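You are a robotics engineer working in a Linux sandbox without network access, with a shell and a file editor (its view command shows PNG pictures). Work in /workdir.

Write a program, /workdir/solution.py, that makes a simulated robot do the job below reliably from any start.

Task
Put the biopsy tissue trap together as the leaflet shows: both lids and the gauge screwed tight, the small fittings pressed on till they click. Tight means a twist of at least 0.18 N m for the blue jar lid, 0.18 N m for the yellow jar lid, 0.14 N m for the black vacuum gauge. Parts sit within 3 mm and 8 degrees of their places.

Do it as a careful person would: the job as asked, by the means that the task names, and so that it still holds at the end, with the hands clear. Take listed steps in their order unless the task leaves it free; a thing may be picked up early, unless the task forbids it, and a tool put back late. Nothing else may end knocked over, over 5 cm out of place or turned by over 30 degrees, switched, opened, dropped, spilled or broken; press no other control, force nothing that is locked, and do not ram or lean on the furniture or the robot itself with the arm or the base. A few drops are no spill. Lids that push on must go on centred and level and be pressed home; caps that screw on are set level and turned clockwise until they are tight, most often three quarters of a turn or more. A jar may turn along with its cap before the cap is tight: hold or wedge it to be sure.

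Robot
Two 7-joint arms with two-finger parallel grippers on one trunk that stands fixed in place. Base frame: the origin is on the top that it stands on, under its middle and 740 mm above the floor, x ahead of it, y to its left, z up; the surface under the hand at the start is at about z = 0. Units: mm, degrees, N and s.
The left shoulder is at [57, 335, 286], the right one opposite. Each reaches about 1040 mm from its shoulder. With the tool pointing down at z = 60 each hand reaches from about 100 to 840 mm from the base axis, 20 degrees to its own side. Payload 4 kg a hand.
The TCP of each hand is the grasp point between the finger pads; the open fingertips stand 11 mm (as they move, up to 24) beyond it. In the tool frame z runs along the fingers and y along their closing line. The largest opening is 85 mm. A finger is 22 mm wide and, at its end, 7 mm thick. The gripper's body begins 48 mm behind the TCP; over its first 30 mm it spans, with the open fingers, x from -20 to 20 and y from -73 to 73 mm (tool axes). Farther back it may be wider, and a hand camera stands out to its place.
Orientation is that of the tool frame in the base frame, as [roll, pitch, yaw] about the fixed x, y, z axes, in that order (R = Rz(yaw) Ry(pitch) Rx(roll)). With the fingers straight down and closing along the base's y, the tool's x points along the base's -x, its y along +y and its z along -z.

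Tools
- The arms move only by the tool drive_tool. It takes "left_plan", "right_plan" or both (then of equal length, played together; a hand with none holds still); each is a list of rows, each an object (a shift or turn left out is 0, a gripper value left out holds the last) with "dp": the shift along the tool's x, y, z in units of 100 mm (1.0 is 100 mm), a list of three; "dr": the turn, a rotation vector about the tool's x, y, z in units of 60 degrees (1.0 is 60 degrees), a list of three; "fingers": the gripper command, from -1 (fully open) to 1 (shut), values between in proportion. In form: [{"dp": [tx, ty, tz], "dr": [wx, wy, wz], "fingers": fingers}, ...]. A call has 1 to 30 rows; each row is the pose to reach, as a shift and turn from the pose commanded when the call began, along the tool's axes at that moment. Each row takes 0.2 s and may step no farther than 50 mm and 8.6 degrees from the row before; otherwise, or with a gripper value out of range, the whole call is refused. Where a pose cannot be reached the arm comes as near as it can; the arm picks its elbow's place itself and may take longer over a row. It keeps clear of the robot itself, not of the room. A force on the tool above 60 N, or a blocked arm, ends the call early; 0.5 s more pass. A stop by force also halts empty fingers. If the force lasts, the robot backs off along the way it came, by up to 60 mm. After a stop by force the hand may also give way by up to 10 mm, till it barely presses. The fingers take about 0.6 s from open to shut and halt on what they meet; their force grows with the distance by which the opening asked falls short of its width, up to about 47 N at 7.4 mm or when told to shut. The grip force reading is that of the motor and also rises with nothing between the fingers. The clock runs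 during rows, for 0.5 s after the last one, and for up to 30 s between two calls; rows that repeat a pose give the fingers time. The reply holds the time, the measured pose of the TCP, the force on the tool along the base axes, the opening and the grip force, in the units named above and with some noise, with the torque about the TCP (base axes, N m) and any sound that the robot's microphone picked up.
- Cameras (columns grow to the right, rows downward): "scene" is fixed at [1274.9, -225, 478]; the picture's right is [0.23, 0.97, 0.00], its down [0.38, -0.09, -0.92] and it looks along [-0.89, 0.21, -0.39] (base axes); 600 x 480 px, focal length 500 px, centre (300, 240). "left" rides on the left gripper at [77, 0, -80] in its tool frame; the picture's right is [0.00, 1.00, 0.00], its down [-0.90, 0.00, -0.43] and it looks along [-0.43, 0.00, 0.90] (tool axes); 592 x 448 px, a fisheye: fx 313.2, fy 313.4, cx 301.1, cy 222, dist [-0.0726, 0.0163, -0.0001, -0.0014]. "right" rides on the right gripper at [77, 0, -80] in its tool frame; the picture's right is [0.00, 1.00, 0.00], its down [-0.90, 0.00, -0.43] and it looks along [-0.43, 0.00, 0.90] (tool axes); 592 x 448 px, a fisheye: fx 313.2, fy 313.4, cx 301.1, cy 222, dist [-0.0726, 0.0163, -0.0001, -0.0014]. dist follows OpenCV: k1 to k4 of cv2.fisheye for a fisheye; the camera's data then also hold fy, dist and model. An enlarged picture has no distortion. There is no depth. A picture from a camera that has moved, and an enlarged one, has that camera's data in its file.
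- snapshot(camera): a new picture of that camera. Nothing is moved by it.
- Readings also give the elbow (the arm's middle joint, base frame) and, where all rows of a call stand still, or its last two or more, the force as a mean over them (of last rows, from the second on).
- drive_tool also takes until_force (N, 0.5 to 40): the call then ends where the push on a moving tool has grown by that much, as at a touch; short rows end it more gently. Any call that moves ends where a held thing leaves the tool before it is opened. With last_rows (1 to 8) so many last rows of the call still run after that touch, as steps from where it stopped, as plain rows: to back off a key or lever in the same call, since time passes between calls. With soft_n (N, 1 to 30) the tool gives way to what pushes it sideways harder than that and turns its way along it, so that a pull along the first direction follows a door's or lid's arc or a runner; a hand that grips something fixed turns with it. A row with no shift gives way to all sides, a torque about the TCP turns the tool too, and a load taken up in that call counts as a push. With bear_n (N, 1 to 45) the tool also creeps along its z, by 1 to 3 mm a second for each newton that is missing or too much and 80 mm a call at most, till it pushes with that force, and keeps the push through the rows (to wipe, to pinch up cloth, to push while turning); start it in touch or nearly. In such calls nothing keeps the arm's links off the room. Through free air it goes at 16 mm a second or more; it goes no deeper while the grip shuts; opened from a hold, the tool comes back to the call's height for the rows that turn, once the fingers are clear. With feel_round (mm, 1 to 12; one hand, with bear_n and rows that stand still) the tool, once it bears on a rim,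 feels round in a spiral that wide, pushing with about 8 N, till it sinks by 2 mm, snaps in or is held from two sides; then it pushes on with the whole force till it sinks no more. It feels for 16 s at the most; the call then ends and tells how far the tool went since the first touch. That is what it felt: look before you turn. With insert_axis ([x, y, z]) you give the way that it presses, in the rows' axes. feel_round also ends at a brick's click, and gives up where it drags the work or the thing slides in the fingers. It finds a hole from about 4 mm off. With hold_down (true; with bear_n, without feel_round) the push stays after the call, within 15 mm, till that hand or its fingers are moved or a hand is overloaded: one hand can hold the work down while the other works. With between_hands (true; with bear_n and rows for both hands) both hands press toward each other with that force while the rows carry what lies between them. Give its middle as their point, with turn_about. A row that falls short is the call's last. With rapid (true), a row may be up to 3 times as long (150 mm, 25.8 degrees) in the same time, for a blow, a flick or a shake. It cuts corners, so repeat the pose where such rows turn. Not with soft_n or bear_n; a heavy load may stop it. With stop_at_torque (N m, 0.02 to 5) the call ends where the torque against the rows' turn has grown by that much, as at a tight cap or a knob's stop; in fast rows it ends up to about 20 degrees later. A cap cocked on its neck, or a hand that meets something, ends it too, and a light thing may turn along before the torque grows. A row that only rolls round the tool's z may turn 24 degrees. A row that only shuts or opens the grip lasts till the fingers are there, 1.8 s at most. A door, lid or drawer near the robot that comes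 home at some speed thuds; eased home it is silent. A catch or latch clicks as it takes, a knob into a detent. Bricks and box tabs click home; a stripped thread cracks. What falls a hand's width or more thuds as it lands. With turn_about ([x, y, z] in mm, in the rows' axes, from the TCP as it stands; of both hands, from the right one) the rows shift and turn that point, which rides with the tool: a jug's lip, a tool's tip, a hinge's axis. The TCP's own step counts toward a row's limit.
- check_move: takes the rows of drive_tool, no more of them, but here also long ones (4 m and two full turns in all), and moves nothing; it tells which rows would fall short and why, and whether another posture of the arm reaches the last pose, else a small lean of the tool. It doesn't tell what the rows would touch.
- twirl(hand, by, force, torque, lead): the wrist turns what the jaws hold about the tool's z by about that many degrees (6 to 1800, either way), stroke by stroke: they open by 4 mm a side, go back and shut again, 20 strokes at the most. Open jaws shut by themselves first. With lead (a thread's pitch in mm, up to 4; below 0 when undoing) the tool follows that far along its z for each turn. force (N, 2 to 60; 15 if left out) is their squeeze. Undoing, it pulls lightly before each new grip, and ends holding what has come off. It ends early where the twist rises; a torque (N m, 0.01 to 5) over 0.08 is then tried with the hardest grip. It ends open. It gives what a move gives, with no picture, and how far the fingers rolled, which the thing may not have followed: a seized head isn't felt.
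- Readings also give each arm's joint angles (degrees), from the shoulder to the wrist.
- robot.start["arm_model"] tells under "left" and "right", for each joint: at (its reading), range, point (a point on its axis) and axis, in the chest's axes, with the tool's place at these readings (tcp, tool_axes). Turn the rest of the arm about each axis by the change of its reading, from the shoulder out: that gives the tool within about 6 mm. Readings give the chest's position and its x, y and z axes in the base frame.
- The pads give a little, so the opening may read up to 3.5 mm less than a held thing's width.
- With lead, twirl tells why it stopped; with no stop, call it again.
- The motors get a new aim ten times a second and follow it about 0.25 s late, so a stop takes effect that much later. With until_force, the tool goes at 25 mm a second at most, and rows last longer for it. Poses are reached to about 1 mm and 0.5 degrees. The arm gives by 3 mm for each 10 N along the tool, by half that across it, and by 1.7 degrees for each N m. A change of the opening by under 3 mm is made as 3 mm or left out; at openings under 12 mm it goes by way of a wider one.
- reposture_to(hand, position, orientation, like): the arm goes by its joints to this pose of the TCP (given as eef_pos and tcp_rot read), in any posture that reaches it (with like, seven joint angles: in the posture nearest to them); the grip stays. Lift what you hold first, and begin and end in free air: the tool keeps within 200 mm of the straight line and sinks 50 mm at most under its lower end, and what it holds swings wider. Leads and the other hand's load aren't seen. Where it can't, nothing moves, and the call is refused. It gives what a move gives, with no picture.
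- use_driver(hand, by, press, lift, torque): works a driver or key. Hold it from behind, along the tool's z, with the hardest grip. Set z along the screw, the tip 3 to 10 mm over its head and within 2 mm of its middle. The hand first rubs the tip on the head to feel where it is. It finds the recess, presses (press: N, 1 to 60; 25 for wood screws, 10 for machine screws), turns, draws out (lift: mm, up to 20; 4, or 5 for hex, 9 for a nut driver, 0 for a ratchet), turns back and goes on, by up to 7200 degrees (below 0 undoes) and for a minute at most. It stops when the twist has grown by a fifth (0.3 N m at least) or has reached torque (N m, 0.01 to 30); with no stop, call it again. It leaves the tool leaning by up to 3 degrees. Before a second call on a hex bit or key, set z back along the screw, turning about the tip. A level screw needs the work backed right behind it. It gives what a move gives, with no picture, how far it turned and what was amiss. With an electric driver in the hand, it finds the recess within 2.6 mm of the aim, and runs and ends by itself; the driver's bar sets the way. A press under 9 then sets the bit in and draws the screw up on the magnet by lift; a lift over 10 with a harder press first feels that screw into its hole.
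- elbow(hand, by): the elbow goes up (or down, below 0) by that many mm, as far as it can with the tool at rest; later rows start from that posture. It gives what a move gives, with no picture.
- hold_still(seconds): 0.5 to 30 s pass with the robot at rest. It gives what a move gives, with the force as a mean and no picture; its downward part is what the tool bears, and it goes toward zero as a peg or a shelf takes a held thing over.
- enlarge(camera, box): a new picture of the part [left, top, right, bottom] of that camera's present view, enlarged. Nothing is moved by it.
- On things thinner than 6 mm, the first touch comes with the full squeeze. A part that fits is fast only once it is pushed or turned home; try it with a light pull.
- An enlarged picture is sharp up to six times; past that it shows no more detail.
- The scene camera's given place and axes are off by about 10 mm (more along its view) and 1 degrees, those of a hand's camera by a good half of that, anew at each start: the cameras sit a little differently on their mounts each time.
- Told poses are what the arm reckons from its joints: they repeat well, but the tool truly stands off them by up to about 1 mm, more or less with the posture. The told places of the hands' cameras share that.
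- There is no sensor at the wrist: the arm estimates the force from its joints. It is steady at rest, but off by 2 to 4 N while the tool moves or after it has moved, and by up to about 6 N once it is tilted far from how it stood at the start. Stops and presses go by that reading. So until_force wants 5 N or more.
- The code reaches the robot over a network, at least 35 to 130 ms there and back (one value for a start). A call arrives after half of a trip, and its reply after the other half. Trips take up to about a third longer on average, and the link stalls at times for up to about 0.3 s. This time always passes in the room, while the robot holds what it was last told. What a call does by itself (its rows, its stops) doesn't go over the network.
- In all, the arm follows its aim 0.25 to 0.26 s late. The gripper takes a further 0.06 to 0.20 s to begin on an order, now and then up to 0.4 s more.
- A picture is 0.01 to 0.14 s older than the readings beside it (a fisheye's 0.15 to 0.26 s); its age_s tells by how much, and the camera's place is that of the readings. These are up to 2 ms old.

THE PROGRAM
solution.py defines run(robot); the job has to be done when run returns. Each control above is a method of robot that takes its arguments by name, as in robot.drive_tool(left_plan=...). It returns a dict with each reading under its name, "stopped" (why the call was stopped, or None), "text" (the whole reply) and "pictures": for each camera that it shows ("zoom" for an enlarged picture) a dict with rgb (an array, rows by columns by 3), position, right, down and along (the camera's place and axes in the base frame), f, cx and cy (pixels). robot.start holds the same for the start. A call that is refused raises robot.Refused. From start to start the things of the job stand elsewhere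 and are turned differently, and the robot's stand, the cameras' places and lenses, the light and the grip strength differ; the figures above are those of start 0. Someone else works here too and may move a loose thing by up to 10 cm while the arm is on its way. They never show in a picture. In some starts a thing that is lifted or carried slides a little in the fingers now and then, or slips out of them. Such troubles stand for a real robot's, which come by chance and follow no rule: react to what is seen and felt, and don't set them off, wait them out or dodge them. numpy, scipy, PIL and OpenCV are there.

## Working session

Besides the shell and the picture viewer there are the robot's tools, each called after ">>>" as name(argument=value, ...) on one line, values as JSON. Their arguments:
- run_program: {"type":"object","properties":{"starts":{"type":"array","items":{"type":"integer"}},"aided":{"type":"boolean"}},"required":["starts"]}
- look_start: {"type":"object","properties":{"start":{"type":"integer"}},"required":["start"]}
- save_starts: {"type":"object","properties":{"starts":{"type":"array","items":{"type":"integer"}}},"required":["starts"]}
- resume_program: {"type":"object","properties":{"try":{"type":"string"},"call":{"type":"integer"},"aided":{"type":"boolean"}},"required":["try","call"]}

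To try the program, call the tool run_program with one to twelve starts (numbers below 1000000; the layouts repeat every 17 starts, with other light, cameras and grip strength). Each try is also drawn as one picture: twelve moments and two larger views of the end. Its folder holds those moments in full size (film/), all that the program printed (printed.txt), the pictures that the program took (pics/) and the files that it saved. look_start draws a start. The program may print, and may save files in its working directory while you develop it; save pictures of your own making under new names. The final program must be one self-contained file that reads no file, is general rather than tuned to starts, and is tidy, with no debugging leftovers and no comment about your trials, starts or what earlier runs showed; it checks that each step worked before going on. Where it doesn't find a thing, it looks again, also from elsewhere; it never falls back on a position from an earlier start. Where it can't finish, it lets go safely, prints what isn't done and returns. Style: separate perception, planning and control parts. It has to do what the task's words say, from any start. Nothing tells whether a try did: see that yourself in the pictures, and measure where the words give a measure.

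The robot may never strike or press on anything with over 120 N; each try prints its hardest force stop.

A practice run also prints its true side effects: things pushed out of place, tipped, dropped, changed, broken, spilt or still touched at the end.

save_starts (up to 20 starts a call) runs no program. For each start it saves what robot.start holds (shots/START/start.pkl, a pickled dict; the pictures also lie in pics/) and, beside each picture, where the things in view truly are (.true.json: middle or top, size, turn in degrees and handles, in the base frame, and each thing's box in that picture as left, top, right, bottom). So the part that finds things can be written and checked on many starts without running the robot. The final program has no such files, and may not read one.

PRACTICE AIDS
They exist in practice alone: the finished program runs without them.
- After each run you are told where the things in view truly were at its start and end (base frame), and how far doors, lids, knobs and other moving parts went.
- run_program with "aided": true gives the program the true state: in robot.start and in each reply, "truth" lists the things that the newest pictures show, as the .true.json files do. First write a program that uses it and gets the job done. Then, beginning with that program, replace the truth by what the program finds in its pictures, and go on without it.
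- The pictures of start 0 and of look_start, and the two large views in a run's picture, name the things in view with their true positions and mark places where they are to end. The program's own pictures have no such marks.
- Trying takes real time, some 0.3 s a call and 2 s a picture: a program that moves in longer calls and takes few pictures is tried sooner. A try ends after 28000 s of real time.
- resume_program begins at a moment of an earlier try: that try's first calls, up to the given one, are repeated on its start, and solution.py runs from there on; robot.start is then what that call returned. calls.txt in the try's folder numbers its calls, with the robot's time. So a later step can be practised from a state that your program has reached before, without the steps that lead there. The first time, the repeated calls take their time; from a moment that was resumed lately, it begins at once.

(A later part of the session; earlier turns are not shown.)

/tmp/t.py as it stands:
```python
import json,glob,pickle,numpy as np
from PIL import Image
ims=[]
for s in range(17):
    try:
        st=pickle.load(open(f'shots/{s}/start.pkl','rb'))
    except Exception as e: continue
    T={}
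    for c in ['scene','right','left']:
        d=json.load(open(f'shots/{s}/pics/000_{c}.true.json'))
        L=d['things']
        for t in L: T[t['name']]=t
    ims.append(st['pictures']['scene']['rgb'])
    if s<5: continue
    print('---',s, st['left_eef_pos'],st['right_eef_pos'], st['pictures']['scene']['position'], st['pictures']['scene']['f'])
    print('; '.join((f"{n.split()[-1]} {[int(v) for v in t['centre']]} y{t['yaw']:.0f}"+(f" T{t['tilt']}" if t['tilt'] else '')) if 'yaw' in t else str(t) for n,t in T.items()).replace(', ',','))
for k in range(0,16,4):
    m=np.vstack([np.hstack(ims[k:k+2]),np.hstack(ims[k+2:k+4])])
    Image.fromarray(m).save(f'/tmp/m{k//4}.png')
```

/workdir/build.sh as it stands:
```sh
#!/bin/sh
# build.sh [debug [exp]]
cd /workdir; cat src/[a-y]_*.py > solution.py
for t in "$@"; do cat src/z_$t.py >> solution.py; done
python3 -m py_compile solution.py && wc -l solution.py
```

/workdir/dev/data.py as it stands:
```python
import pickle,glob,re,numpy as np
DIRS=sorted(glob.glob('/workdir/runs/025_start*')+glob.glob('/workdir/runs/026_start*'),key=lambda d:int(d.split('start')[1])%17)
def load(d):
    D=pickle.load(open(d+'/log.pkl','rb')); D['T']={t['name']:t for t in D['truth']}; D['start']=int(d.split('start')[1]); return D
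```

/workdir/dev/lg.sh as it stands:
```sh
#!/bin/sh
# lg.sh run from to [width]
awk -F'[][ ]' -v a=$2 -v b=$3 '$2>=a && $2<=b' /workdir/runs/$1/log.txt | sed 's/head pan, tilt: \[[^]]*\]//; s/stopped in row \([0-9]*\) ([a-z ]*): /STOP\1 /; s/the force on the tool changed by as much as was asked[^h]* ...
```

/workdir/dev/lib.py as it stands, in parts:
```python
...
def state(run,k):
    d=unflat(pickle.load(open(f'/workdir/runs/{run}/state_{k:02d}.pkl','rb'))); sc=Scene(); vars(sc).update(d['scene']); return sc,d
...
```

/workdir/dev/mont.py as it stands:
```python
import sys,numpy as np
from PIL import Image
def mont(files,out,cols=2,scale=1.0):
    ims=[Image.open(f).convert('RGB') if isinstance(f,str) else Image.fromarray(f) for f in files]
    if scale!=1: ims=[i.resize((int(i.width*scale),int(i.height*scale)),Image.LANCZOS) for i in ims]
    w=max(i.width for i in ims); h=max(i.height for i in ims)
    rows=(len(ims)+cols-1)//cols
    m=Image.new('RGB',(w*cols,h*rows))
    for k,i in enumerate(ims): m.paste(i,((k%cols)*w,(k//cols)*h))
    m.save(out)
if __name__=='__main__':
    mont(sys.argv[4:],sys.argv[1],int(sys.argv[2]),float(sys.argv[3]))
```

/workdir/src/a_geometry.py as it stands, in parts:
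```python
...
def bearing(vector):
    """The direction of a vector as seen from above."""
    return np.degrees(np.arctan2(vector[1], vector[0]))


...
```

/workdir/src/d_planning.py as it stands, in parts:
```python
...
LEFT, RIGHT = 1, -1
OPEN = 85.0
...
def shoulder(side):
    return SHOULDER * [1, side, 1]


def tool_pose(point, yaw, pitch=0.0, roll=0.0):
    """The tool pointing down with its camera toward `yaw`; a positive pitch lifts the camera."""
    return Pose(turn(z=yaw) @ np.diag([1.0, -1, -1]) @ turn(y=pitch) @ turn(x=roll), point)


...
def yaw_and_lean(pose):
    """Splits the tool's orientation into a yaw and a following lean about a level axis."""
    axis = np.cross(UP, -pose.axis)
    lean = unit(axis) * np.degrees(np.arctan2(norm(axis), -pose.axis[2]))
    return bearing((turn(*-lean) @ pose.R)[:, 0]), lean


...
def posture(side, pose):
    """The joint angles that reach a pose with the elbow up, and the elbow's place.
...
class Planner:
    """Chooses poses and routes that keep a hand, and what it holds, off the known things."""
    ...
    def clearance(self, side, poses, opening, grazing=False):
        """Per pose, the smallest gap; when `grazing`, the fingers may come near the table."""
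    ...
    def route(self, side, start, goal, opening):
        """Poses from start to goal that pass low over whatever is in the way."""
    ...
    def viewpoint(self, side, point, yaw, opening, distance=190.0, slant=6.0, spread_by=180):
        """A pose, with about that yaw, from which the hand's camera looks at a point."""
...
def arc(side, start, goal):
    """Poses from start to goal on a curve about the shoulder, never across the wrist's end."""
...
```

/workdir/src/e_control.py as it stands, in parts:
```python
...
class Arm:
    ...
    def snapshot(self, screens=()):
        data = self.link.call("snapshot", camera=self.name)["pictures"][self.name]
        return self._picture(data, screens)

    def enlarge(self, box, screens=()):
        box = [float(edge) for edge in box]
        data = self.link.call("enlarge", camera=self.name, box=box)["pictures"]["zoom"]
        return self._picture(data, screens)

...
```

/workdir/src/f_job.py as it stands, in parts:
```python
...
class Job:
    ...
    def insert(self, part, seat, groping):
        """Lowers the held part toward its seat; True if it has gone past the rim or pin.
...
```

```bash
cd /workdir && dev/lg.sh 048_start83 893 917 230; dev/lg.sh 048_start90 846 860 230
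```

```text
[893 1691]     r 4  [656.5 -95.4  32.4] F [ 0.6 -0.2  0.5] Mz 0.37 op 17.6 J [-14  70 -51  59 128] E 437
[894 1692]     r 4 {'until_force': 6} [657.8 -96.4  28. ] F [-0.2 -1.1  3.7] Mz 0.53 op 17.6 J [-14  69 -51  59 128] E 433
[895 1693]     r 2  [656.2 -95.9  26.3] F [ 0.7 -1.5  3.2] Mz 0.71 op 34.4 J [-14  70 -51  59 128] E 432
[896 1695]     r 5  [ 657.4 -118.1   67.6] F [ 1.9  0.4 -0.5] Mz 0.43 op 34.4 J [-12  70 -51  63 127] E 463
[897 1699]     r 15  [630.7 -97.  103.3] F [ 0.8 -1.5  1.2] Mz 0.23 op 38.4 J [  8  76 -43  59  66] E 554
[898 1703]     r 17  [598.7 -75.8 126.4] F [ 0.2 -0.3 -0.5] Mz 0.31 op 38.4 J [ 36  68 -29  70  -6] E 549
[899 1703] check_part silencer True 0.89 moved [0.8 0.3 0. ] err [-1.2  0.3  0. ] tilt 0.0/0
[900 1703] take silencer right yaw 10 lean 0 op 38 None
[901 1706]     r 9  [656.8 -76.1  69.6] F [0.3 0.8 0.8] Mz 0.31 op 38.4 J [ 31  55 -29  71   2] E 487
[902 1706] check_part silencer True 0.59 moved [-0.4 -0.2  0. ] err [-1.6  0.1  0.1] tilt 0.0/0
[903 1707]     r 2  [656.9 -76.1  69.9] F [0.1 0.7 0.8] Mz 0.32 op 38.4 J [ 31  55 -29  71   2] E 486
[904 1709]     r 8 {'until_force': 10} [656.  -75.8  30.9] F [ 0.1 -0.1  2.5] Mz 0.19 op 38.4 J [ 32  57 -31  67   3] E 468
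[905 1710]     r 2  [655.9 -75.7  30.9] F [ 0.2 -0.9  1.7] Mz 0.18 op 38.4 J [ 32  57 -31  66   3] E 470
[905 1710] centre 1 [-0.48, 0.18, -0.31] rot [-0.3 -0.2  0.1]
[906 1712]     r 2  [655.9 -75.8  31. ] F [ 0.1 -1.1  1.7] Mz 0.19 op 18.0 J [ 32  57 -31  66   3] E 470
[907 1713]     r 4  [656.5 -76.2  56.9] F [1.3 1.3 0.2] Mz 0.01 op 18.0 J [ 32  56 -30  69   3] E 480
[908 1715]     r 14  [626.4 -24.5  73.8] F [ 0.4 -0.7 -0.4] Mz 0.16 op 0.0 J [ 30  57 -28  69   5] E 497 STOP5 the held thing left the tool; the commanded pose is now the measured one
[908 1715] TROUBLE the silencer slipped out of the fingers
[909 1717]     r 7  [625.8 -25.3 200.2] F [ 0.4 -0.6 -1.1] Mz 0.04 op 0.0 J [ 31  46 -24  85   2] E 537
[910 1718]     r 16  [626.5 -24.5 333.4] F [0.1 0.1 0.9] Mz 0.12 op 84.8 J [ 28   8 -26 115  -7] E 509 right hand out of reach, approached as far as the arm can: row 4 (row 4: joint 6 at its end (1 is at the shoul
[910 1718] TROUBLE the right hand fell short of its goal
[911 1719]     r 13  [626.4 -24.3 334.8] F [ 0.7 -0.6 -0.4] Mz 0.07 op 84.8 J [ 29   4 -27 117  -8] E 500 right hand out of reach, approached as far as the arm can: row 1 (row 1: joint 4, 6 at its end (1 is at the sh
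[911 1719] TROUBLE the right hand fell short of its goal
[912 1720]     r 13  [626.4 -24.3 334.5] F [ 0.6 -0.6 -0.4] Mz 0.08 op 84.8 J [ 28   4 -27 117  -8] E 500 right hand out of reach, approached as far as the arm can: row 1 (row 1: joint 4, 6 at its end (1 is at the sh
[912 1720] TROUBLE the right hand fell short of its goal
[913 1721]     r 13  [626.4 -24.3 334.6] F [ 0.7 -0.5 -0.3] Mz 0.08 op 84.8 J [ 28   4 -27 117  -8] E 500 right hand out of reach, approached as far as the arm can: row 1 (row 1: joint 4, 6 at its end (1 is at the sh
[913 1721] TROUBLE the right hand fell short of its goal
[914 1722]     r 13  [626.4 -24.3 334.6] F [ 0.7 -0.6 -0.3] Mz 0.08 op 84.8 J [ 28   4 -27 117  -8] E 500 right hand out of reach, approached as far as the arm can: row 1 (row 1: joint 4, 6 at its end (1 is at the sh
[914 1722] TROUBLE the right hand fell short of its goal
[915 1723]     r 13  [626.4 -24.3 334.6] F [ 0.7 -0.5 -0.3] Mz 0.08 op 84.8 J [ 28   4 -27 117  -8] E 500 right hand out of reach, approached as far as the arm can: row 1 (row 1: joint 4, 6 at its end (1 is at the sh
[915 1723] TROUBLE the right hand fell short of its goal
[916 1728]     r 16  [ 472.5 -330.5  366.6] F [ 2.3 -0.3 -0.3] Mz 0.21 op 84.8 J [-4 87  1 78  6] E 702
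[917 1731]     r 9  [ 357.9 -400.3  378.8] F [1.9 0.7 0.8] Mz 0.12 op 84.8 J [  4 102  -2  77  16] E 701
[917 1731] END undone ['silencer'] real 4224
[846 1579]     elbow right [ 26.4  48.9  12.9  65.5 -10.5  66.7   6.3] [346.9, -194.0, 561.8] 
[847 1579] check_part silencer True 0.82 moved [ 1.8  2.1 -0. ] err [-0.2  1.1 -0. ] tilt 0.0/0
[848 1579] take silencer right yaw 30 lean 0 op 38 None
[849 1582]     r 9  [681.8 -97.6  69.9] F [-1.5 -0.8 -0.4] Mz -0.12 op 38.5 J [10 50 -9 70 14] E 488
[850 1582] check_part silencer True 0.65 moved [-1.8 -1.9  0. ] err [-2.1 -0.8  0. ] tilt 0.0/0
[851 1584]     r 2  [680.  -99.6  71. ] F [-1.1 -0.6 -0.6] Mz -0.17 op 38.9 J [10 50 -9 69 14] E 491
[852 1586]     r 8 {'until_force': 10} [679.8 -99.4  30.4] F [-0.7 -0.2  0.6] Mz -0.02 op 38.5 J [ 10  51 -10  66  15] E 471
[853 1587]     r 2  [ 679.5 -100.1   30.6] F [-1.   0.2 -0.5] Mz -0.13 op 38.5 J [ 10  52 -10  65  14] E 472
[853 1587] centre 1 [-0.44, -0.3, -0.56] rot [0. 0. 0.]
[854 1588]     r 2  [ 679.7 -100.2   30.6] F [-0.8  0.2 -0.3] Mz -0.13 op 17.8 J [ 10  52 -10  65  14] E 472
[855 1590]     r 4  [680.1 -99.8  56.7] F [-1.6 -0.6 -1.4] Mz -0.18 op 17.8 J [10 51 -9 68 14] E 484
[856 1593]     r 13  [575.3  47.6 101.3] F [-1.2  0.4 -0.5] Mz -0.12 op 0.0 J [ 12  56 -10  69 -10] E 524 STOP13 the held thing left the tool; the commanded pose is now the measured one
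[856 1593] TROUBLE the silencer slipped out of the fingers
[857 1594]     r 5  [575.   47.6 200.1] F [-0.2  0.  -0.7] Mz -0.11 op 0.0 J [ 12  47  -9  83 -11] E 549
[858 1596]     r 16  [575.4  47.4 339.5] F [-0.1  0.7  0. ] Mz -0.18 op 85.1 J [ 11   7 -10 116 -14] E 511 right hand out of reach, approached as far as the arm can: row 4 (row 4: joint 4, 6 at its end (1 is at the sh
[858 1596] TROUBLE the right hand fell short of its goal
[859 1597]     r 15  [575.4  47.5 339. ] F [ 0.   0.6 -0.2] Mz -0.16 op 85.1 J [ 11   7 -10 116 -14] E 510 right hand out of reach, approached as far as the arm can: row 1 (row 1: joint 4, 6 at its end (1 is at the sh
[859 1597] TROUBLE the right hand fell short of its goal
[860 1598]     r 15  [575.4  47.5 339.1] F [0.  0.6 0. ] Mz -0.15 op 85.1 J [ 11   7 -10 116 -14] E 511 right hand out of reach, approached as far as the arm can: row 1 (row 1: joint 4, 6 at its end (1 is at the sh
[860 1598] TROUBLE the right hand fell short of its goal
```

```bash
cd /workdir && dev/lg.sh 048_start89 278 311 200 | cut -c1-170; dev/lg.sh 048_start78 284 310 200 | cut -c1-170
```

```text
[278 558]     reposture_to left [-12.7  12.    1.  114.6 114.9 -82.  -53.1] [144.0, 355.0, 697.0] 
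[279 560]     l 4  [414.6 128.5 263.4] F [-0.6  0.3 -3.3] Mz 0.17 op 76.6 J [  0 124 110 -73 -31] E 665 
[280 562]     l 6  [415.7 115.5  86.5] F [-0.8 -1.4 -1.7] Mz 0.13 op 76.6 J [ -2 126  96 -63   0] E 531 
[281 564]     l 9 {'until_force': 10} [417.1  91.6  48.4] F [-0.7 -0.5 -2. ] Mz 0.1 op 76.6 J [ -5 125  90 -61   7] E 491 
[282 565]     l 2  [418.3  91.5  48.8] F [-1.1 -0.7 -1.9] Mz 0.18 op 76.6 J [ -5 125  90 -61   6] E 492 
[282 565] centre 1 [0.15, 0.12, 0.19] rot [ 0.2 -0.2  0.3]
[283 567]     l 2  [418.2  91.5  48.8] F [-0.9 -0.8 -2.3] Mz 0.02 op 49.5 J [ -5 125  91 -61   6] E 489 
[283 567] hold 1 yaw -85 [418.2  91.4  48.6]
[284 570]     r 12  [ 452.  -249.7  290.4] F [-0.1 -0.7 -0.9] Mz -0.15 other [-0.5 -0.9 -2.1] 0.02 op 68.0 J [  7  98  -9  68 -30] E 699 
[285 573]     r 10  [458.4 -37.2 338.8] F [ 0.6 -1.4  0.1] Mz -0.14 other [-0.7 -0.7 -2.1] 0.01 op 68.0 J [  8  76 -19  80 -79] E 675 
[286 576]     r 12  [423.8  63.8 139.2] F [ 0.  -2.5  0.5] Mz -0.19 other [-0.9 -0.6 -2.1] 0.03 op 68.0 J [  4  92 -29  50 -87] E 625 
[287 578]     r 10 {'until_force': 10} [421.5  70.7  94.5] F [ 0.1 -0.2  0.2] Mz -0.12 other [-0.9 -0.7 -2.1] 0.02 op 68.0 J [  3  94 -31  44 -84] E 605 
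[288 579]     r 2  [421.2  71.8  94.7] F [ 1.3 -1.8  1. ] Mz -0.09 other [-0.9 -0.8 -2.2] 0.03 op 68.0 J [  3  94 -31  44 -85] E 604 
[289 581]     r 2  [421.4  71.8  95. ] F [ 0.9 -2.   0.8] Mz -0.1 other [-0.8 -0.7 -2. ] 0.04 op 56.4 J [  3  94 -31  44 -85] E 604 
[290 582]     r 3 {'stop_at_torque': 1.2000000000000002} [420.7  71.7  94.9] F [ 1.  -2.6  3.4] Mz 0.23 other [-0.5 -0.4 -2.1] -0.11 op 56.4 J [  4  96 -33  41 -88] E 610
[291 584]     r 3 {'stop_at_torque': 1.2000000000000002} [420.   71.3  95. ] F [ 0.9 -0.7  2.8] Mz 0.2 other [-0.6 -0.4 -2.2] -0.14 op 56.4 J [  5  98 -35  38 -93] E 615 
[292 585]     r 3 {'stop_at_torque': 1.2000000000000002} [419.6  70.5  95.2] F [ 2.6 -1.   1.3] Mz 0.55 other [ 0.4  1.2 -2.3] -0.4 op 56.4 J [  6 100 -36  35 -97] E 619 
[293 586]     r 2  [419.7  70.4  93.8] F [ 0.6 -1.8 -0.6] Mz -0.16 other [-1.5  1.8 -2. ] 0.19 op 68.3 J [  7 100 -37  35 -98] E 618 
[294 588]     r 4  [421.2  71.5  94.2] F [-1.  -0.8 -0.2] Mz -0.16 other [-1.4  2.1 -2.3] 0.18 op 68.3 J [  3  94 -31  44 -85] E 605 
[295 589]     r 2  [421.   71.2  94.4] F [-1.  -0.8  2.8] Mz -0.11 other [-0.9  2.  -2.4] 0.17 op 56.1 J [  3  94 -31  44 -85] E 605 
[296 590]     r 3 {'stop_at_torque': 1.2000000000000002} [420.3  71.3  94.3] F [ 2.  -2.4 -0.4] Mz 0.89 other [ 1.1  1.4 -3.2] -0.71 op 56.1 J [  4  96 -33  42 -88] E 608
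[297 592]     r 2  [420.9  71.6  94.1] F [ 0.5 -1.5 -0.4] Mz -0.12 other [-0.6  0.1 -3.5] 0.05 op 68.3 J [  4  96 -33  41 -89] E 610 
[298 593]     r 2  [421.2  71.4  93.3] F [ 0.5 -1.3  1. ] Mz -0.18 other [-0.6  0.  -3.6] 0.05 op 68.3 J [  3  94 -32  44 -85] E 605 
[299 594]     r 2  [421.1  71.1  94.7] F [ 1.1 -0.8  3.1] Mz -0.13 other [ 0.   0.1 -3.5] 0.06 op 56.1 J [  3  94 -32  44 -85] E 605 
[300 596]     r 3 {'stop_at_torque': 1.2000000000000002} [420.3  70.5  94.9] F [-1.2 -1.2  0.8] Mz 0.73 other [ 2.   2.4 -3.3] -0.82 op 56.1 J [  4  96 -33  42 -88] E 609
[301 597]     r 2  [420.6  71.7  94.5] F [ 0.  -0.7  0. ] Mz -0.18 other [ 0.4  0.9 -3.1] -0.06 op 68.3 J [  4  96 -33  41 -89] E 609 
[302 598]     r 2  [421.8  72.   93.8] F [-0.2 -0.7  0.1] Mz -0.12 other [ 0.3  0.9 -3. ] -0.06 op 68.3 J [  3  94 -32  44 -85] E 605 
[303 600]     r 2  [421.3  71.6  94.9] F [-1.9 -1.4  2.2] Mz -0.21 other [ 1.3  1.1 -3.4] -0.05 op 56.1 J [  3  94 -31  44 -85] E 605 
[304 601]     r 3 {'stop_at_torque': 1.2000000000000002} [420.  71.  95.] F [ 0.3 -3.3  1. ] Mz 0.75 other [ 2.3  2.1 -3.7] -0.94 op 56.1 J [  4  96 -32  42 -88] E 608 
[305 602]     r 2  [420.5  71.5  94.5] F [-1.2 -1.2  0.4] Mz -0.3 other [-0.5 -0.4 -3.7] -0.02 op 68.3 J [  5  96 -33  41 -90] E 610 
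[306 603]     r 2  [420.5  71.6  94.7] F [-1.1 -1.3  0.4] Mz -0.28 other [-0.5 -0.6 -3.6] -0.02 op 68.3 J [  4  96 -33  41 -90] E 610 
[307 604]     r 3  [422.5  63.8 139.2] F [ 1.3 -0.6 -0.8] Mz -0.17 other [-0.4 -0.9 -3.6] 0.01 op 68.3 J [  6  94 -31  47 -92] E 629 
[308 608]     r 14  [ 465.6 -112.8  320.6] F [ 0.  -0.2 -0.9] Mz -0.06 other [-0.3 -0.9 -3.7] 0.0 op 68.3 J [ 10  85 -16  75 -66] E 687 
[309 611]     r 10  [ 425.2 -308.6  323.7] F [ 1.5  0.5 -1.3] Mz -0.11 other [-0.3 -1.1 -3.6] 0.01 op 68.3 J [ 13 101  -6  70 -17] E 706 
[310 613]     r 9  [ 355.9 -399.5  377.4] F [ 1.7  0.2 -1.2] Mz -0.14 other [-0.3 -0.9 -3.7] 0.0 op 68.3 J [ 18 102   1  77  12] E 701 
[311 613] REL blue lid end rel -21 left 13 jar -99 lid z [68.0, 99.0] tilt 0
[284 568]     r 2  [380.3  10.4  42. ] F [-2.3 -2.9  2.4] Mz 0.57 op 48.3 J [   2  100 -114  -69   17] E 475
[284 568] hold -1 yaw -25 [379.8  10.3  42.1]
[285 572]     l 15  [441.6 170.7 322.6] F [-0.4  1.5  0.5] Mz 0.26 other [-2.5 -2.9  2.3] 0.6 op 68.3 J [-10  78   2  90 -18] E 678
[286 575]     l 11  [405.9   1.6 138.2] F [-2.2  1.7  0.5] Mz 0.29 other [-2.5 -2.9  2.2] 0.58 op 68.3 J [-13  75  -1  78 -31] E 581
[287 577]     l 9 {'until_force': 10} [397.7   3.3  94.4] F [-0.1  0.5  2.8] Mz 0.25 other [-2.3 -2.9  2.3] 0.57 op 68.3 J [-13  79  -1  71 -31] E 568
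[288 578]     l 2  [398.7   3.   94.8] F [-0.7  0.3  1.5] Mz 0.25 other [-2.2 -2.9  2.5] 0.57 op 68.3 J [-13  79  -1  71 -30] E 568
[289 580]     l 2  [398.9   3.2  95. ] F [0.2 0.  1.3] Mz 0.2 other [-2.7 -3.2  2.7] 0.59 op 55.9 J [-13  79  -1  71 -30] E 568
[290 581]     l 3 {'stop_at_torque': 1.2000000000000002} [399.    2.3  94.8] F [ 0.6  2.3 -0.2] Mz 0.51 other [-2.5 -3.7  2.3] 0.28 op 55.9 J [-13  78   1  72 -27] E 564
[291 582]     l 3 {'stop_at_torque': 1.2000000000000002} [398.3   2.2  94.9] F [0.7 1.3 1.6] Mz 0.56 other [-2.8 -3.1  2.9] 0.27 op 55.9 J [-14  77   3  74 -23] E 562
[292 583]     l 3 {'stop_at_torque': 1.2000000000000002} [398.4   1.3  94.7] F [-1.2  2.5  4.5] Mz 0.86 other [-2.7 -2.7  1.9] -0.28 op 55.9 J [-15  76   6  75 -20] E 559
[293 584]     l 2  [398.3   1.2  94.6] F [-1.   1.4  0.7] Mz 0.13 other [-2.7 -4.5  1.7] 0.47 op 68.9 J [-15  76   6  75 -19] E 558
[294 586]     l 4  [398.5   3.   94.1] F [-0.4  1.5  0.8] Mz 0.21 other [-2.4 -3.9  1.5] 0.45 op 68.9 J [-12  78   0  72 -30] E 567
[295 587]     l 2  [398.4   3.1  94. ] F [-0.7  0.9  1.3] Mz 0.26 other [-2.5 -2.7  1.8] 0.48 op 56.4 J [-12  78  -1  72 -30] E 567
[296 589]     l 3 {'stop_at_torque': 1.2000000000000002} [399.    2.3  94. ] F [-0.4 -0.7 -0.5] Mz 0.74 other [-3.6 -1.1  2.2] -0.17 op 55.9 J [-13  78   1  72 -27] E 564
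[297 590]     l 2  [398.2   2.5  94.1] F [-1.6  2.   0.2] Mz 0.11 other [-2.5 -3.2  0.9] 0.53 op 68.0 J [-13  77   1  73 -26] E 562
[298 591]     l 2  [398.6   2.6  94.5] F [-1.1 -0.4 -0.9] Mz 0.01 other [-2.6 -3.2  0.8] 0.53 op 68.0 J [-12  78  -1  71 -30] E 567
[299 592]     l 2  [398.7   3.   94.5] F [-1.5  0.2  0.2] Mz 0.06 other [-3.1 -3.4  0.9] 0.54 op 56.4 J [-12  78  -1  72 -30] E 567
[300 593]     l 3 {'stop_at_torque': 1.2000000000000002} [398.    2.3  94.6] F [0.6 0.6 0.1] Mz 0.72 other [-3.7 -2.1  2. ] -0.23 op 55.9 J [-13  78   1  72 -27] E 565
[301 594]     l 2  [397.3   2.6  94.7] F [-1.5  1.5  0.7] Mz 0.13 other [-1.8 -2.5  1. ] 0.49 op 68.0 J [-13  78   1  73 -26] E 563
[302 596]     l 2  [398.5   3.3  94.2] F [ 0.3 -0.6  0.9] Mz 0.11 other [-1.8 -2.3  1.1] 0.47 op 68.0 J [-12  79  -1  71 -30] E 566
[303 597]     l 2  [398.6   3.   94.4] F [-0.3 -0.6  1.2] Mz 0.14 other [-1.6 -2.4  1.1] 0.46 op 56.4 J [-12  79  -1  71 -30] E 566
[304 599]     l 3 {'stop_at_torque': 1.2000000000000002} [398.2   2.2  94.8] F [0.8 0.7 0.3] Mz 0.81 other [-2.9 -1.2  2.3] -0.24 op 55.9 J [-13  78   1  72 -27] E 566
[305 600]     l 2  [397.8   2.6  94.7] F [ 0.2  0.3 -0.4] Mz 0.33 other [-1.7 -3.   1.4] 0.51 op 68.0 J [-13  78   1  73 -27] E 565
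[306 601]     l 2  [397.9   2.5  94.8] F [ 0.2  0.3 -0.5] Mz 0.34 other [-1.7 -2.9  1.3] 0.5 op 68.0 J [-13  78   1  73 -27] E 565
[307 602]     l 3  [406.    0.  139.4] F [-0.3  0.7  0.3] Mz 0.35 other [-1.6 -2.9  1.6] 0.49 op 68.0 J [-13  73   1  79 -27] E 578
[308 606]     l 14  [437.8 238.6 289.2] F [0.7 0.1 1.3] Mz 0.21 other [-1.6 -2.8  1.5] 0.49 op 68.0 J [ -7  92   4  77 -10] E 691
[309 608]     l 12  [361.  399.7 378.1] F [ 1.2  0.3 -0.4] Mz 0.18 other [-1.6 -2.9  1.3] 0.5 op 68.0 J [  6 101  -2  77  16] E 702
[310 608] REL blue lid end rel -86 left 10 jar 79 lid z [68.0, 99.0] tilt 0
```

```bash
cd /workdir && cat > /tmp/t9.py <<'E'
import sys,os; sys.path.insert(0,'/workdir/dev')
from lib import *
for run,p,yaw,near in(('048_start83',(625.8,-25.3,200.2),12,(626,-24,47)),('048_start90',(575,47.6,200),30,(575,47,75))):
    sc,d=state(run,13); sc.loose.pop('silencer'); near=np.array(near,float)
    P=Planner(sc); start=tool_pose(p,yaw); side=RIGHT
    ahead=bearing(near-shoulder(side))
    for tw in(50,-50):
        goal=P.viewpoint(side,near*[1,1,0],ahead+tw,OPEN,distance=370,slant=14)
        print(run,'goal',goal.p,yaw_and_lean(goal),posture(side,goal)[0],sc.leaflet.p)
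        path=arc(side,start,goal); print(P.clearance(side,path,OPEN))
        for q in P.route(side,start,goal,OPEN): print('  ',q.p,posture(side,q)[0][3:6],P.clearance(side,[q],OPEN))
        break
E
python3 /tmp/t9.py
```

```text
048_start83 goal [613.91 -82.9  272.74] (np.float64(78.39725382973484), array([14.69, -3.02,  0.  ])) [ 17.41  37.02   0.    62.16 -13.63  73.86  63.99] [ 293.73 -212.7     0.01]
[19.59 18.34 17.38 16.69 16.25 16.02 15.57 15.29 15.18]
   [625.8  -25.3  343.76] [  0.    -0.   119.76] [22.]
   [625.8  -25.3  343.76] [  0.    -0.   119.76] [22.]
   [624.62 -32.68 362.  ] [  0.    -1.69 120.21] [22.]
   [623.34 -40.   371.4 ] [  0.    -3.44 120.09] [22.]
   [621.98 -47.28 380.47] [ 11.39  -4.96 113.48] [19.48]
   [620.54 -54.51 380.47] [ 21.46  -6.44 107.07] [17.29]
   [619.01 -61.69 380.47] [ 28.09  -8.02 102.67] [16.41]
   [617.39 -68.81 371.18] [36.17 -9.6  96.88] [15.74]
   [615.69 -75.88 353.06] [ 44.81 -11.28  90.21] [15.26]
   [613.91 -82.9  334.96] [ 51.96 -13.15  84.43] [15.16]
   [613.91 -82.9  334.96] [ 51.96 -13.15  84.43] [15.16]
   [613.91 -82.9  272.74] [ 62.16 -13.63  73.86] [15.18]
048_start90 goal [571.02 -13.   272.74] (np.float64(86.20557647905308), array([14.97, -0.99,  0.  ])) [ 25.12  36.25   0.    63.55 -13.68  73.28  64.25] [ 257.02 -202.94    0.  ]
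[19.19 17.87 16.9  16.27 15.95 15.53 15.23 15.15]
   [575.    47.6  355.02] [  0.    -0.   120.67] [22.]
   [575.    47.6  355.02] [  0.    -0.   120.67] [22.]
   [574.82  38.78 374.77] [  0.    -1.96 121.11] [22.]
   [574.51  30.02 387.17] [  0.    -3.99 121.1 ] [22.]
   [574.07  21.3  387.17] [ 16.52  -5.6  110.89] [17.94]
   [573.5   12.64 387.17] [ 25.54  -7.35 105.03] [16.48]
   [572.8    4.04 374.87] [35.88 -9.12 97.67] [15.69]
   [571.97  -4.51 355.26] [ 45.52 -11.04  90.26] [15.19]
   [571.02 -13.   335.68] [ 53.38 -13.17  83.91] [15.15]
   [571.02 -13.   335.68] [ 53.38 -13.17  83.91] [15.15]
   [571.02 -13.   272.74] [ 63.55 -13.68  73.28] [15.15]
```

```bash
cd /workdir && dev/lg.sh 048_start88 322 381 200 | grep -v "^\S* \S*     [lr] [0-9]*  \[" | cut -c1-200; echo; dev/lg.sh 048_start88 381 420 200 | grep -E "held|seat|insert|take|check_part|mounted"; echo; dev/lg.sh 048_start78 318 410 200 | grep -E "held|seat|insert|take|check_|mounted|feel_r|TROU" | cut -c1-220
```

```text
[323 611] check_stand True 0.87 [487.8  53.7  -1.1] yaw -130.6 moved [ 0.9  0.7 -0.8]
[323 611] mounted blue lid 0.92 [-0.  -0.3  1.7] err [-0.2  1.3 -0.2] tilt 0.0/0
[323 611] ===== yellow lid real 1597
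[329 628] check_part yellow lid True 0.90 moved [-0.6 -0.3  0.1] err [-1.4  0.8 -0.4] tilt 0.0/0
[330 628] take yellow lid right yaw 90 lean 10 op 66 None
[332 633] check_part yellow lid True 0.88 moved [-0.1 -0.3  0.1] err [-1.5  0.4 -0.3] tilt 0.0/0
[334 637]     r 9 {'until_force': 10} [627.3 -27.   31.1] F [-0.2  1.  -1.7] Mz 0.18 op 65.2 J [-12  65   1  53  65] E 504
[335 638] centre 1 [0.08, 0.57, 0.34] rot [ 0.1 -0.1 -0.1]
[340 644] held yellow lid 0.80 foot [-2.9 -0.5 27.1] moved [-0.1 -0.4 -0.7] rot [-0.1 -0.4 -0. ] err [-0.5 -0.   1. ] tilt 0.5/0
[340 644] check_stand True 0.88 [487.4  53.7  -0.4] yaw -130.6 moved [-0.5  0.   0.7]
[340 644] seat yellow lid [-1.  -0.1  0. ]
[342 648] centre 1 [0.18, 0.03, -0.16] rot [-0.2  0.1  0.2]
[343 650]     r 3 {'until_force': 7} [485.3   1.6  90.7] F [-0.3 -0.9  0.5] Mz 0.19 op 45.9 J [-20  87   5  48  72] E 588 STOP3 felt he commanded pose now l
[344 653]     r 15 {'bear_n': 7} [485.7   2.7  90.5] F [-0.9  0.   6.9] Mz 0.03 op 45.9 J [-20  87   5  47  72] E 589
[345 670]     r 3 {'bear_n': 10, 'feel_round': 2.5} [482.9   3.8  90.2] F [-0.2 -1.   7.4] Mz 0.07 op 45.9 J [-21  88   6  47  71] E 589 the right tool went since the first touch: [-2.7, 1.4, -0.2]
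[346 671]     r 4 {'bear_n': 2} [482.6   3.5  90.5] F [-0.1  0.2  2.8] Mz 0.06 op 45.9 J [-21  88   6  47  71] E 588
[347 672] insert yellow lid False foot-seat [-2.8  2.1 14.8] F [ 0.4  1.  -0.9]
[350 675] held yellow lid 0.80 foot [-2.5 -0.9 26.6] moved [ 0.4 -0.4 -0.4] rot [-0. -1. -0.] err [-1.  -0.6  1.6] tilt 1.5/2
[350 675] check_stand True 0.88 [487.3  53.9   0. ] yaw -130.6 moved [-0.1  0.1  0.4]
[350 675] seat yellow lid [-1.  0.  0.]
[356 683] centre 5 [-0.28, -0.0, -0.13] rot [-0.1  0.  -0.1]
[357 684]     r 3 {'until_force': 7} [485.2   1.3  90.8] F [-1.   1.  -0.1] Mz 0.09 op 45.9 J [-22  87   6  47  72] E 586 STOP3 felt he commanded pose now l
[358 688]     r 15 {'bear_n': 7} [486.1   2.2  90.4] F [0.4 0.9 6.1] Mz 0.02 op 45.9 J [-22  87   6  47  72] E 586
[359 704]     r 3 {'bear_n': 10, 'feel_round': 3} [482.9   3.9  90.2] F [ 1.  -1.8  7. ] Mz -0.02 op 45.9 J [-23  88   7  47  72] E 586 the right tool went since the first touch: [-3.1, 1.8, -0.1]
[360 706]     r 4 {'bear_n': 2} [482.5   3.4  90.5] F [0.4 0.  2.9] Mz -0.03 op 45.9 J [-23  88   6  46  71] E 587
[361 707] insert yellow lid False foot-seat [-3.9  2.1 15.1] F [-0.1  0.2 -1.5]
[364 709] held yellow lid 0.80 foot [-2.4 -0.6 26.3] moved [ 0.1  0.3 -0.4] rot [-0.  -0.9 -0. ] err [-1.   0.5  0.9] tilt 2.4/3
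[364 709] check_stand True 0.88 [487.3  54.    0.1] yaw -130.5 moved [-0.   0.2  0.1]
[364 709] seat yellow lid [-0.5 -0.   0. ]
[370 717] centre 5 [-0.27, 0.04, 0.0] rot [ 0.2 -0.2 -0.1]
[371 719]     r 3 {'until_force': 7} [484.9   0.7  90.3] F [ 0.4  0.4 -0.7] Mz 0.07 op 45.9 J [-24  87   6  48  72] E 584 STOP3 felt he commanded pose now l
[372 722]     r 15 {'bear_n': 7} [485.2   1.7  90.1] F [-0.5  1.1  6.6] Mz 0.1 op 45.9 J [-24  87   7  47  72] E 584
[373 739]     r 3 {'bear_n': 10, 'feel_round': 4} [486.    5.9  90.3] F [-0.3 -0.2  6.3] Mz 0.13 op 45.6 J [-24  87   7  48  71] E 582 the right tool went since the first touch: [0.7, 4.3, 0.2]
[374 740]     r 4 {'bear_n': 2} [485.7   5.   90. ] F [-0.1  1.1  1.5] Mz 0.15 op 45.6 J [-25  87   7  48  71] E 582
[375 741] insert yellow lid False foot-seat [-0.2  5.5 14.1] F [-0.4  0.4 -1.5]
[377 746] held yellow lid 0.79 foot [-3.3 -0.7 25.9] moved [-0.9 -0.2 -0.4] rot [-0.1 -1.4 -0. ] err [-1.1 -0.3  0.9] tilt 1.4/2
[379 750]     r 4 {'until_force': 6} [ 441.6 -102.4   27.5] F [ 0.6  1.4 -1.8] Mz 0.21 op 45.6 J [-24 107   7  30  82] E 585 STOP4 felt he commanded pose now l
[381 753] TROUBLE the yellow lid did not go onto its place

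[389 772] check_part yellow lid True 0.87 moved [0.7 0.9 0. ] err [ 0.7  0.9 -0.5] tilt 0.0/0
[390 772] take yellow lid left yaw -80 lean 0 op 66 None
[392 776] check_part yellow lid True 0.90 moved [-0.4  0.4  0.1] err [ 0.3  1.3 -0.4] tilt 0.0/0
[401 787] held yellow lid 0.82 foot [-0.   0.1 27. ] moved [ 0.1  0.1 -0.5] rot [ 0.  -0.5 -0. ] err [-0.4  0.8  0.9] tilt 0.5/0
[401 787] seat yellow lid [-0.8 -0.   0. ]
[410 801] insert yellow lid True foot-seat [ 1.1 -0.5  9.2] F [-1.7  0.8 12.9]
[416 808] mounted yellow lid 0.82 [-0.1  0.3  7.4] err [-0.4  0.5  0. ] tilt 0.2/0

[320 637] check_part yellow lid True 0.91 moved [-0.4  1.4  0.1] err [-0.4  0.6 -0.4] tilt 0.0/0
[321 637] take yellow lid right yaw 10 lean 0 op 66 None
[323 640] check_part yellow lid True 0.92 moved [-0.3  0.   0.1] err [-0.7  0.6 -0.3] tilt 0.0/0
[331 652] held yellow lid 0.86 foot [-0.5 -0.4 27.3] moved [-0.3 -0.4 -0.8] rot [ 0.  -0.3 -0. ] err [-0.5 -0.   0.7] tilt 0.3/0
[331 652] check_stand True 0.84 [436.2  33.1   0.2] yaw 70.3 moved [-0.4 -0.3  0. ]
[331 652] seat yellow lid [ 0.4 -0.6  0. ]
[338 665] insert yellow lid True foot-seat [0.5 1.5 9.3] F [-1.3 -2.6 11.8]
[344 672] check_stand True 0.86 [436.6  32.7   0.1] yaw 70.2 moved [ 0.4 -0.4 -0.1]
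[344 672] mounted yellow lid 0.56 [ 5.4 -6.8 11.2] err [-2.4  0.6  7.3] tilt 7.1/31
[349 681] check_stand True 0.82 [436.2  32.5   0.1] yaw 70.4 moved [-0.4 -0.2  0. ]
[349 681] mounted yellow lid 0.51 [ 6.  -5.2 13.9] err [-3.5  4.2 10.2] tilt 4.4/31
[354 690] check_stand True 0.83 [436.4  32.4  -0.5] yaw 70.5 moved [ 0.3 -0.1 -0.6]
[354 690] mounted yellow lid 0.51 [ 1.7 -9.5 13.5] err [ 0.4 -3.8  9.2] tilt 5.5/31
[354 690] TROUBLE the yellow lid sits askew
[360 705] check_part yellow lid True 0.55 moved [-0.5  3.1 -0. ] err [-0.2 -0.8  9.1] tilt 5.5/31
[361 705] take yellow lid left yaw 0 lean 0 op 66 None
[363 710] check_part yellow lid True 0.48 moved [5.6 0.9 0. ] err [5.6 0.2 9.1] tilt 5.5/31
[372 724] held yellow lid 0.74 foot [-11.3  -1.2  33.6] moved [-10.7   0.1   6.4] rot [ -0.1 -25.7   0. ] err [0.3 1.3 2.5] tilt 25.4/28
[372 724] check_stand True 0.83 [436.8  32.3   0.1] yaw 70.3 moved [ 0.4 -0.1  0.6]
[372 724] seat yellow lid [ 0.3 -0.6  0. ]
[377 751]     l 3 {'bear_n': 10, 'feel_round': 2.5} [418.4  76.6 101.3] F [2.4 3.  8.2] Mz 0.21 op 45.6 J [  11  107   32   46 -132] E 621 the left tool went since the first touch: [-2.1, -1.8, -0.4]
[379 754] insert yellow lid False foot-seat [-2.  -2.7 14.8] F [-0.2 -1.5  1.6]
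[382 757] held yellow lid 0.75 foot [-11.8  -1.1  33.2] moved [-0.5  0.  -0.4] rot [-0.  -0.7 -0. ] err [-0.2  0.7  1.8] tilt 26.5/28
[382 757] check_stand True 0.82 [436.7  32.4   0.1] yaw 70.2 moved [-0.1  0.2  0. ]
[382 757] seat yellow lid [-0.3 -0.4  0. ]
[389 786]     l 3 {'bear_n': 10, 'feel_round': 3} [418.4  76.7 100.5] F [1.7 3.6 8.3] Mz 0.15 op 45.6 J [  11  105   31   49 -132] E 616 the left tool went since the first touch: [-1.1, -1.8, -0.3]
[391 788] insert yellow lid False foot-seat [-2.  -3.7 15.4] F [ 1.4  0.8 -0.1]
[394 791] held yellow lid 0.79 foot [-12.   -1.3  33.1] moved [-0.2 -0.2 -0.1] rot [-0.  -0.3 -0. ] err [0.6 0.3 2.3] tilt 27.1/29
[394 791] check_stand True 0.82 [436.6  32.4   0.3] yaw 70.2 moved [-0.1 -0.   0.2]
[394 791] seat yellow lid [-0.3 -0.3  0. ]
[407 810] insert yellow lid True foot-seat [0.3 1.7 9.1] F [-2.9  2.  13.2]
```

```bash
cd /workdir && cat > src/z_exp.py <<'E'
def run(robot):
    def show(tag):
        r = robot.snapshot(camera="scene"); z = robot.enlarge(camera="right", box=[200, 200, 400, 400])
        for t in (r.get("truth") or []) :
            if any(w in t["name"] for w in ("yellow", "overflow", "cage")): print(tag, {k: v for k, v in t.items() if k not in ("box", "size", "handles")})
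        print(r.get("right_eef_pos"), r.get("right_ft_force"))
        P = z["pictures"]["zoom"]
    show("now")
    robot.enlarge(camera="scene", box=[300, 230, 380, 310])
    robot.drive_tool(right_plan=[{}] * 4, bear_n=2)
    show("2N")
    robot.drive_tool(right_plan=[{"fingers": -0.55}] * 3)
    show("open")
E
./build.sh exp; grep -n "^34[2-6]\b" runs/048_start88/calls.txt | cut -c1-150
```

```text
2441 solution.py
342:342 648.2 s drive_tool
343:343 649.6 s drive_tool
344:344 653.2 s drive_tool
345:345 669.9 s drive_tool
346:346 671.3 s drive_tool
```

>>> resume_program(try="048_start88", call=344, aided=true)

```text
start 88: the program ran to its end; ended at 650 s after 9 calls; force stops 0; side effects: none; picture: runs/049_start88/film.png
truly, at the start (base frame, mm): trap stand middle [488.0, 53.0, 16.0], turned -131.0 degrees; collecting jar middle [578.0, -256.0, 39.0], turned 135.0 degrees; overflow jar middle [508.0, -185.0, 32.0], turned 135.0 degrees; green tissue basket middle [641.0, -194.0, 42.0], turned 135.0 degrees; white float cage middle [571.0, -95.0, 35.0], turned 9.0 degrees; orange float middle [231.0, 81.0, 18.0], turned 135.0 degrees; grey link pipe middle [338.0, 292.0, 23.0], turned 30.0 degrees; blue jar lid middle [706.0, -129.0, 20.0], turned 135.0 degrees; yellow jar lid middle [629.0, -25.0, 20.0], turned -19.0 degrees; purple check valve middle [315.0, 364.0, 9.0], turned 41.0 degrees; white air filter middle [268.0, 303.0, 22.0], turned -83.0 degrees; silver hose barb middle [318.0, 191.0, 20.0], turned 135.0 degrees; black vacuum gauge middle [269.0, 141.0, 17.0], turned 135.0 degrees; red regulator knob middle [160.0, 73.0, 9.0], turned -20.0 degrees; brass silencer middle [225.0, 187.0, 13.0], turned 57.0 degrees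; trap leaflet middle [250.0, -187.0, 133.0], turned 134.0 degrees
truly, at the end (base frame, mm): trap stand middle [488.0, 53.0, 16.0], turned -131.0 degrees; collecting jar middle [538.0, 66.0, 41.0], turned -115.0 degrees; overflow jar middle [483.0, 3.0, 34.0], turned -133.0 degrees; green tissue basket middle [537.0, 66.0, 48.0], turned -93.0 degrees; white float cage middle [483.0, 3.0, 41.0], turned -72.0 degrees; orange float middle [483.0, 2.0, 28.0], turned 63.0 degrees; grey link pipe middle [338.0, 292.0, 23.0], turned 30.0 degrees; blue jar lid middle [538.0, 66.0, 84.0], turned 75.0 degrees; yellow jar lid middle [505.0, -215.0, 20.0], turned -9.0 degrees; purple check valve middle [315.0, 364.0, 9.0], turned 41.0 degrees; white air filter middle [264.0, 303.0, 22.0], turned -172.0 degrees; silver hose barb middle [318.0, 191.0, 20.0], turned 135.0 degrees; black vacuum gauge middle [269.0, 141.0, 17.0], turned 135.0 degrees; red regulator knob middle [160.0, 73.0, 9.0], turned -20.0 degrees; brass silencer middle [227.0, 186.0, 13.0], turned -8.0 degrees; trap jar tray middle [608.0, -155.0, 6.0], turned 135.0 degrees
now {'name': 'overflow jar', 'centre': [484.0, 2.0, 34.0], 'yaw': -135.0, 'tilt': 0, 'foot_top_z': [6.0, 62.0]}
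now {'name': 'white float cage', 'centre': [485.0, 3.0, 40.0], 'yaw': -75.0, 'tilt': 1, 'foot_top_z': [9.0, 71.0]}
now {'name': 'yellow jar lid', 'centre': [485.0, 6.0, 78.0], 'yaw': 1.0, 'tilt': 0, 'foot_top_z': [62.0, 94.0]}
None None
2N {'name': 'overflow jar', 'centre': [484.0, 2.0, 34.0], 'yaw': -135.0, 'tilt': 0, 'foot_top_z': [6.0, 62.0]}
2N {'name': 'white float cage', 'centre': [485.0, 2.0, 41.0], 'yaw': -75.0, 'tilt': 1, 'foot_top_z': [10.0, 72.0]}
2N {'name': 'yellow jar lid', 'centre': [485.0, 5.0, 78.0], 'yaw': 1.0, 'tilt': 0, 'foot_top_z': [63.0, 94.0]}
None None
open {'name': 'overflow jar', 'centre': [483.0, 3.0, 34.0], 'yaw': -133.0, 'tilt': 0, 'foot_top_z': [6.0, 62.0]}
open {'name': 'white float cage', 'centre': [483.0, 3.0, 41.0], 'yaw': -72.0, 'tilt': 0, 'foot_top_z': [10.0, 71.0]}
open {'name': 'yellow jar lid', 'centre': [508.0, -213.0, 20.0], 'yaw': -13.0, 'tilt': 158, 'foot_top_z': [-6.0, 46.0]}
None None
```

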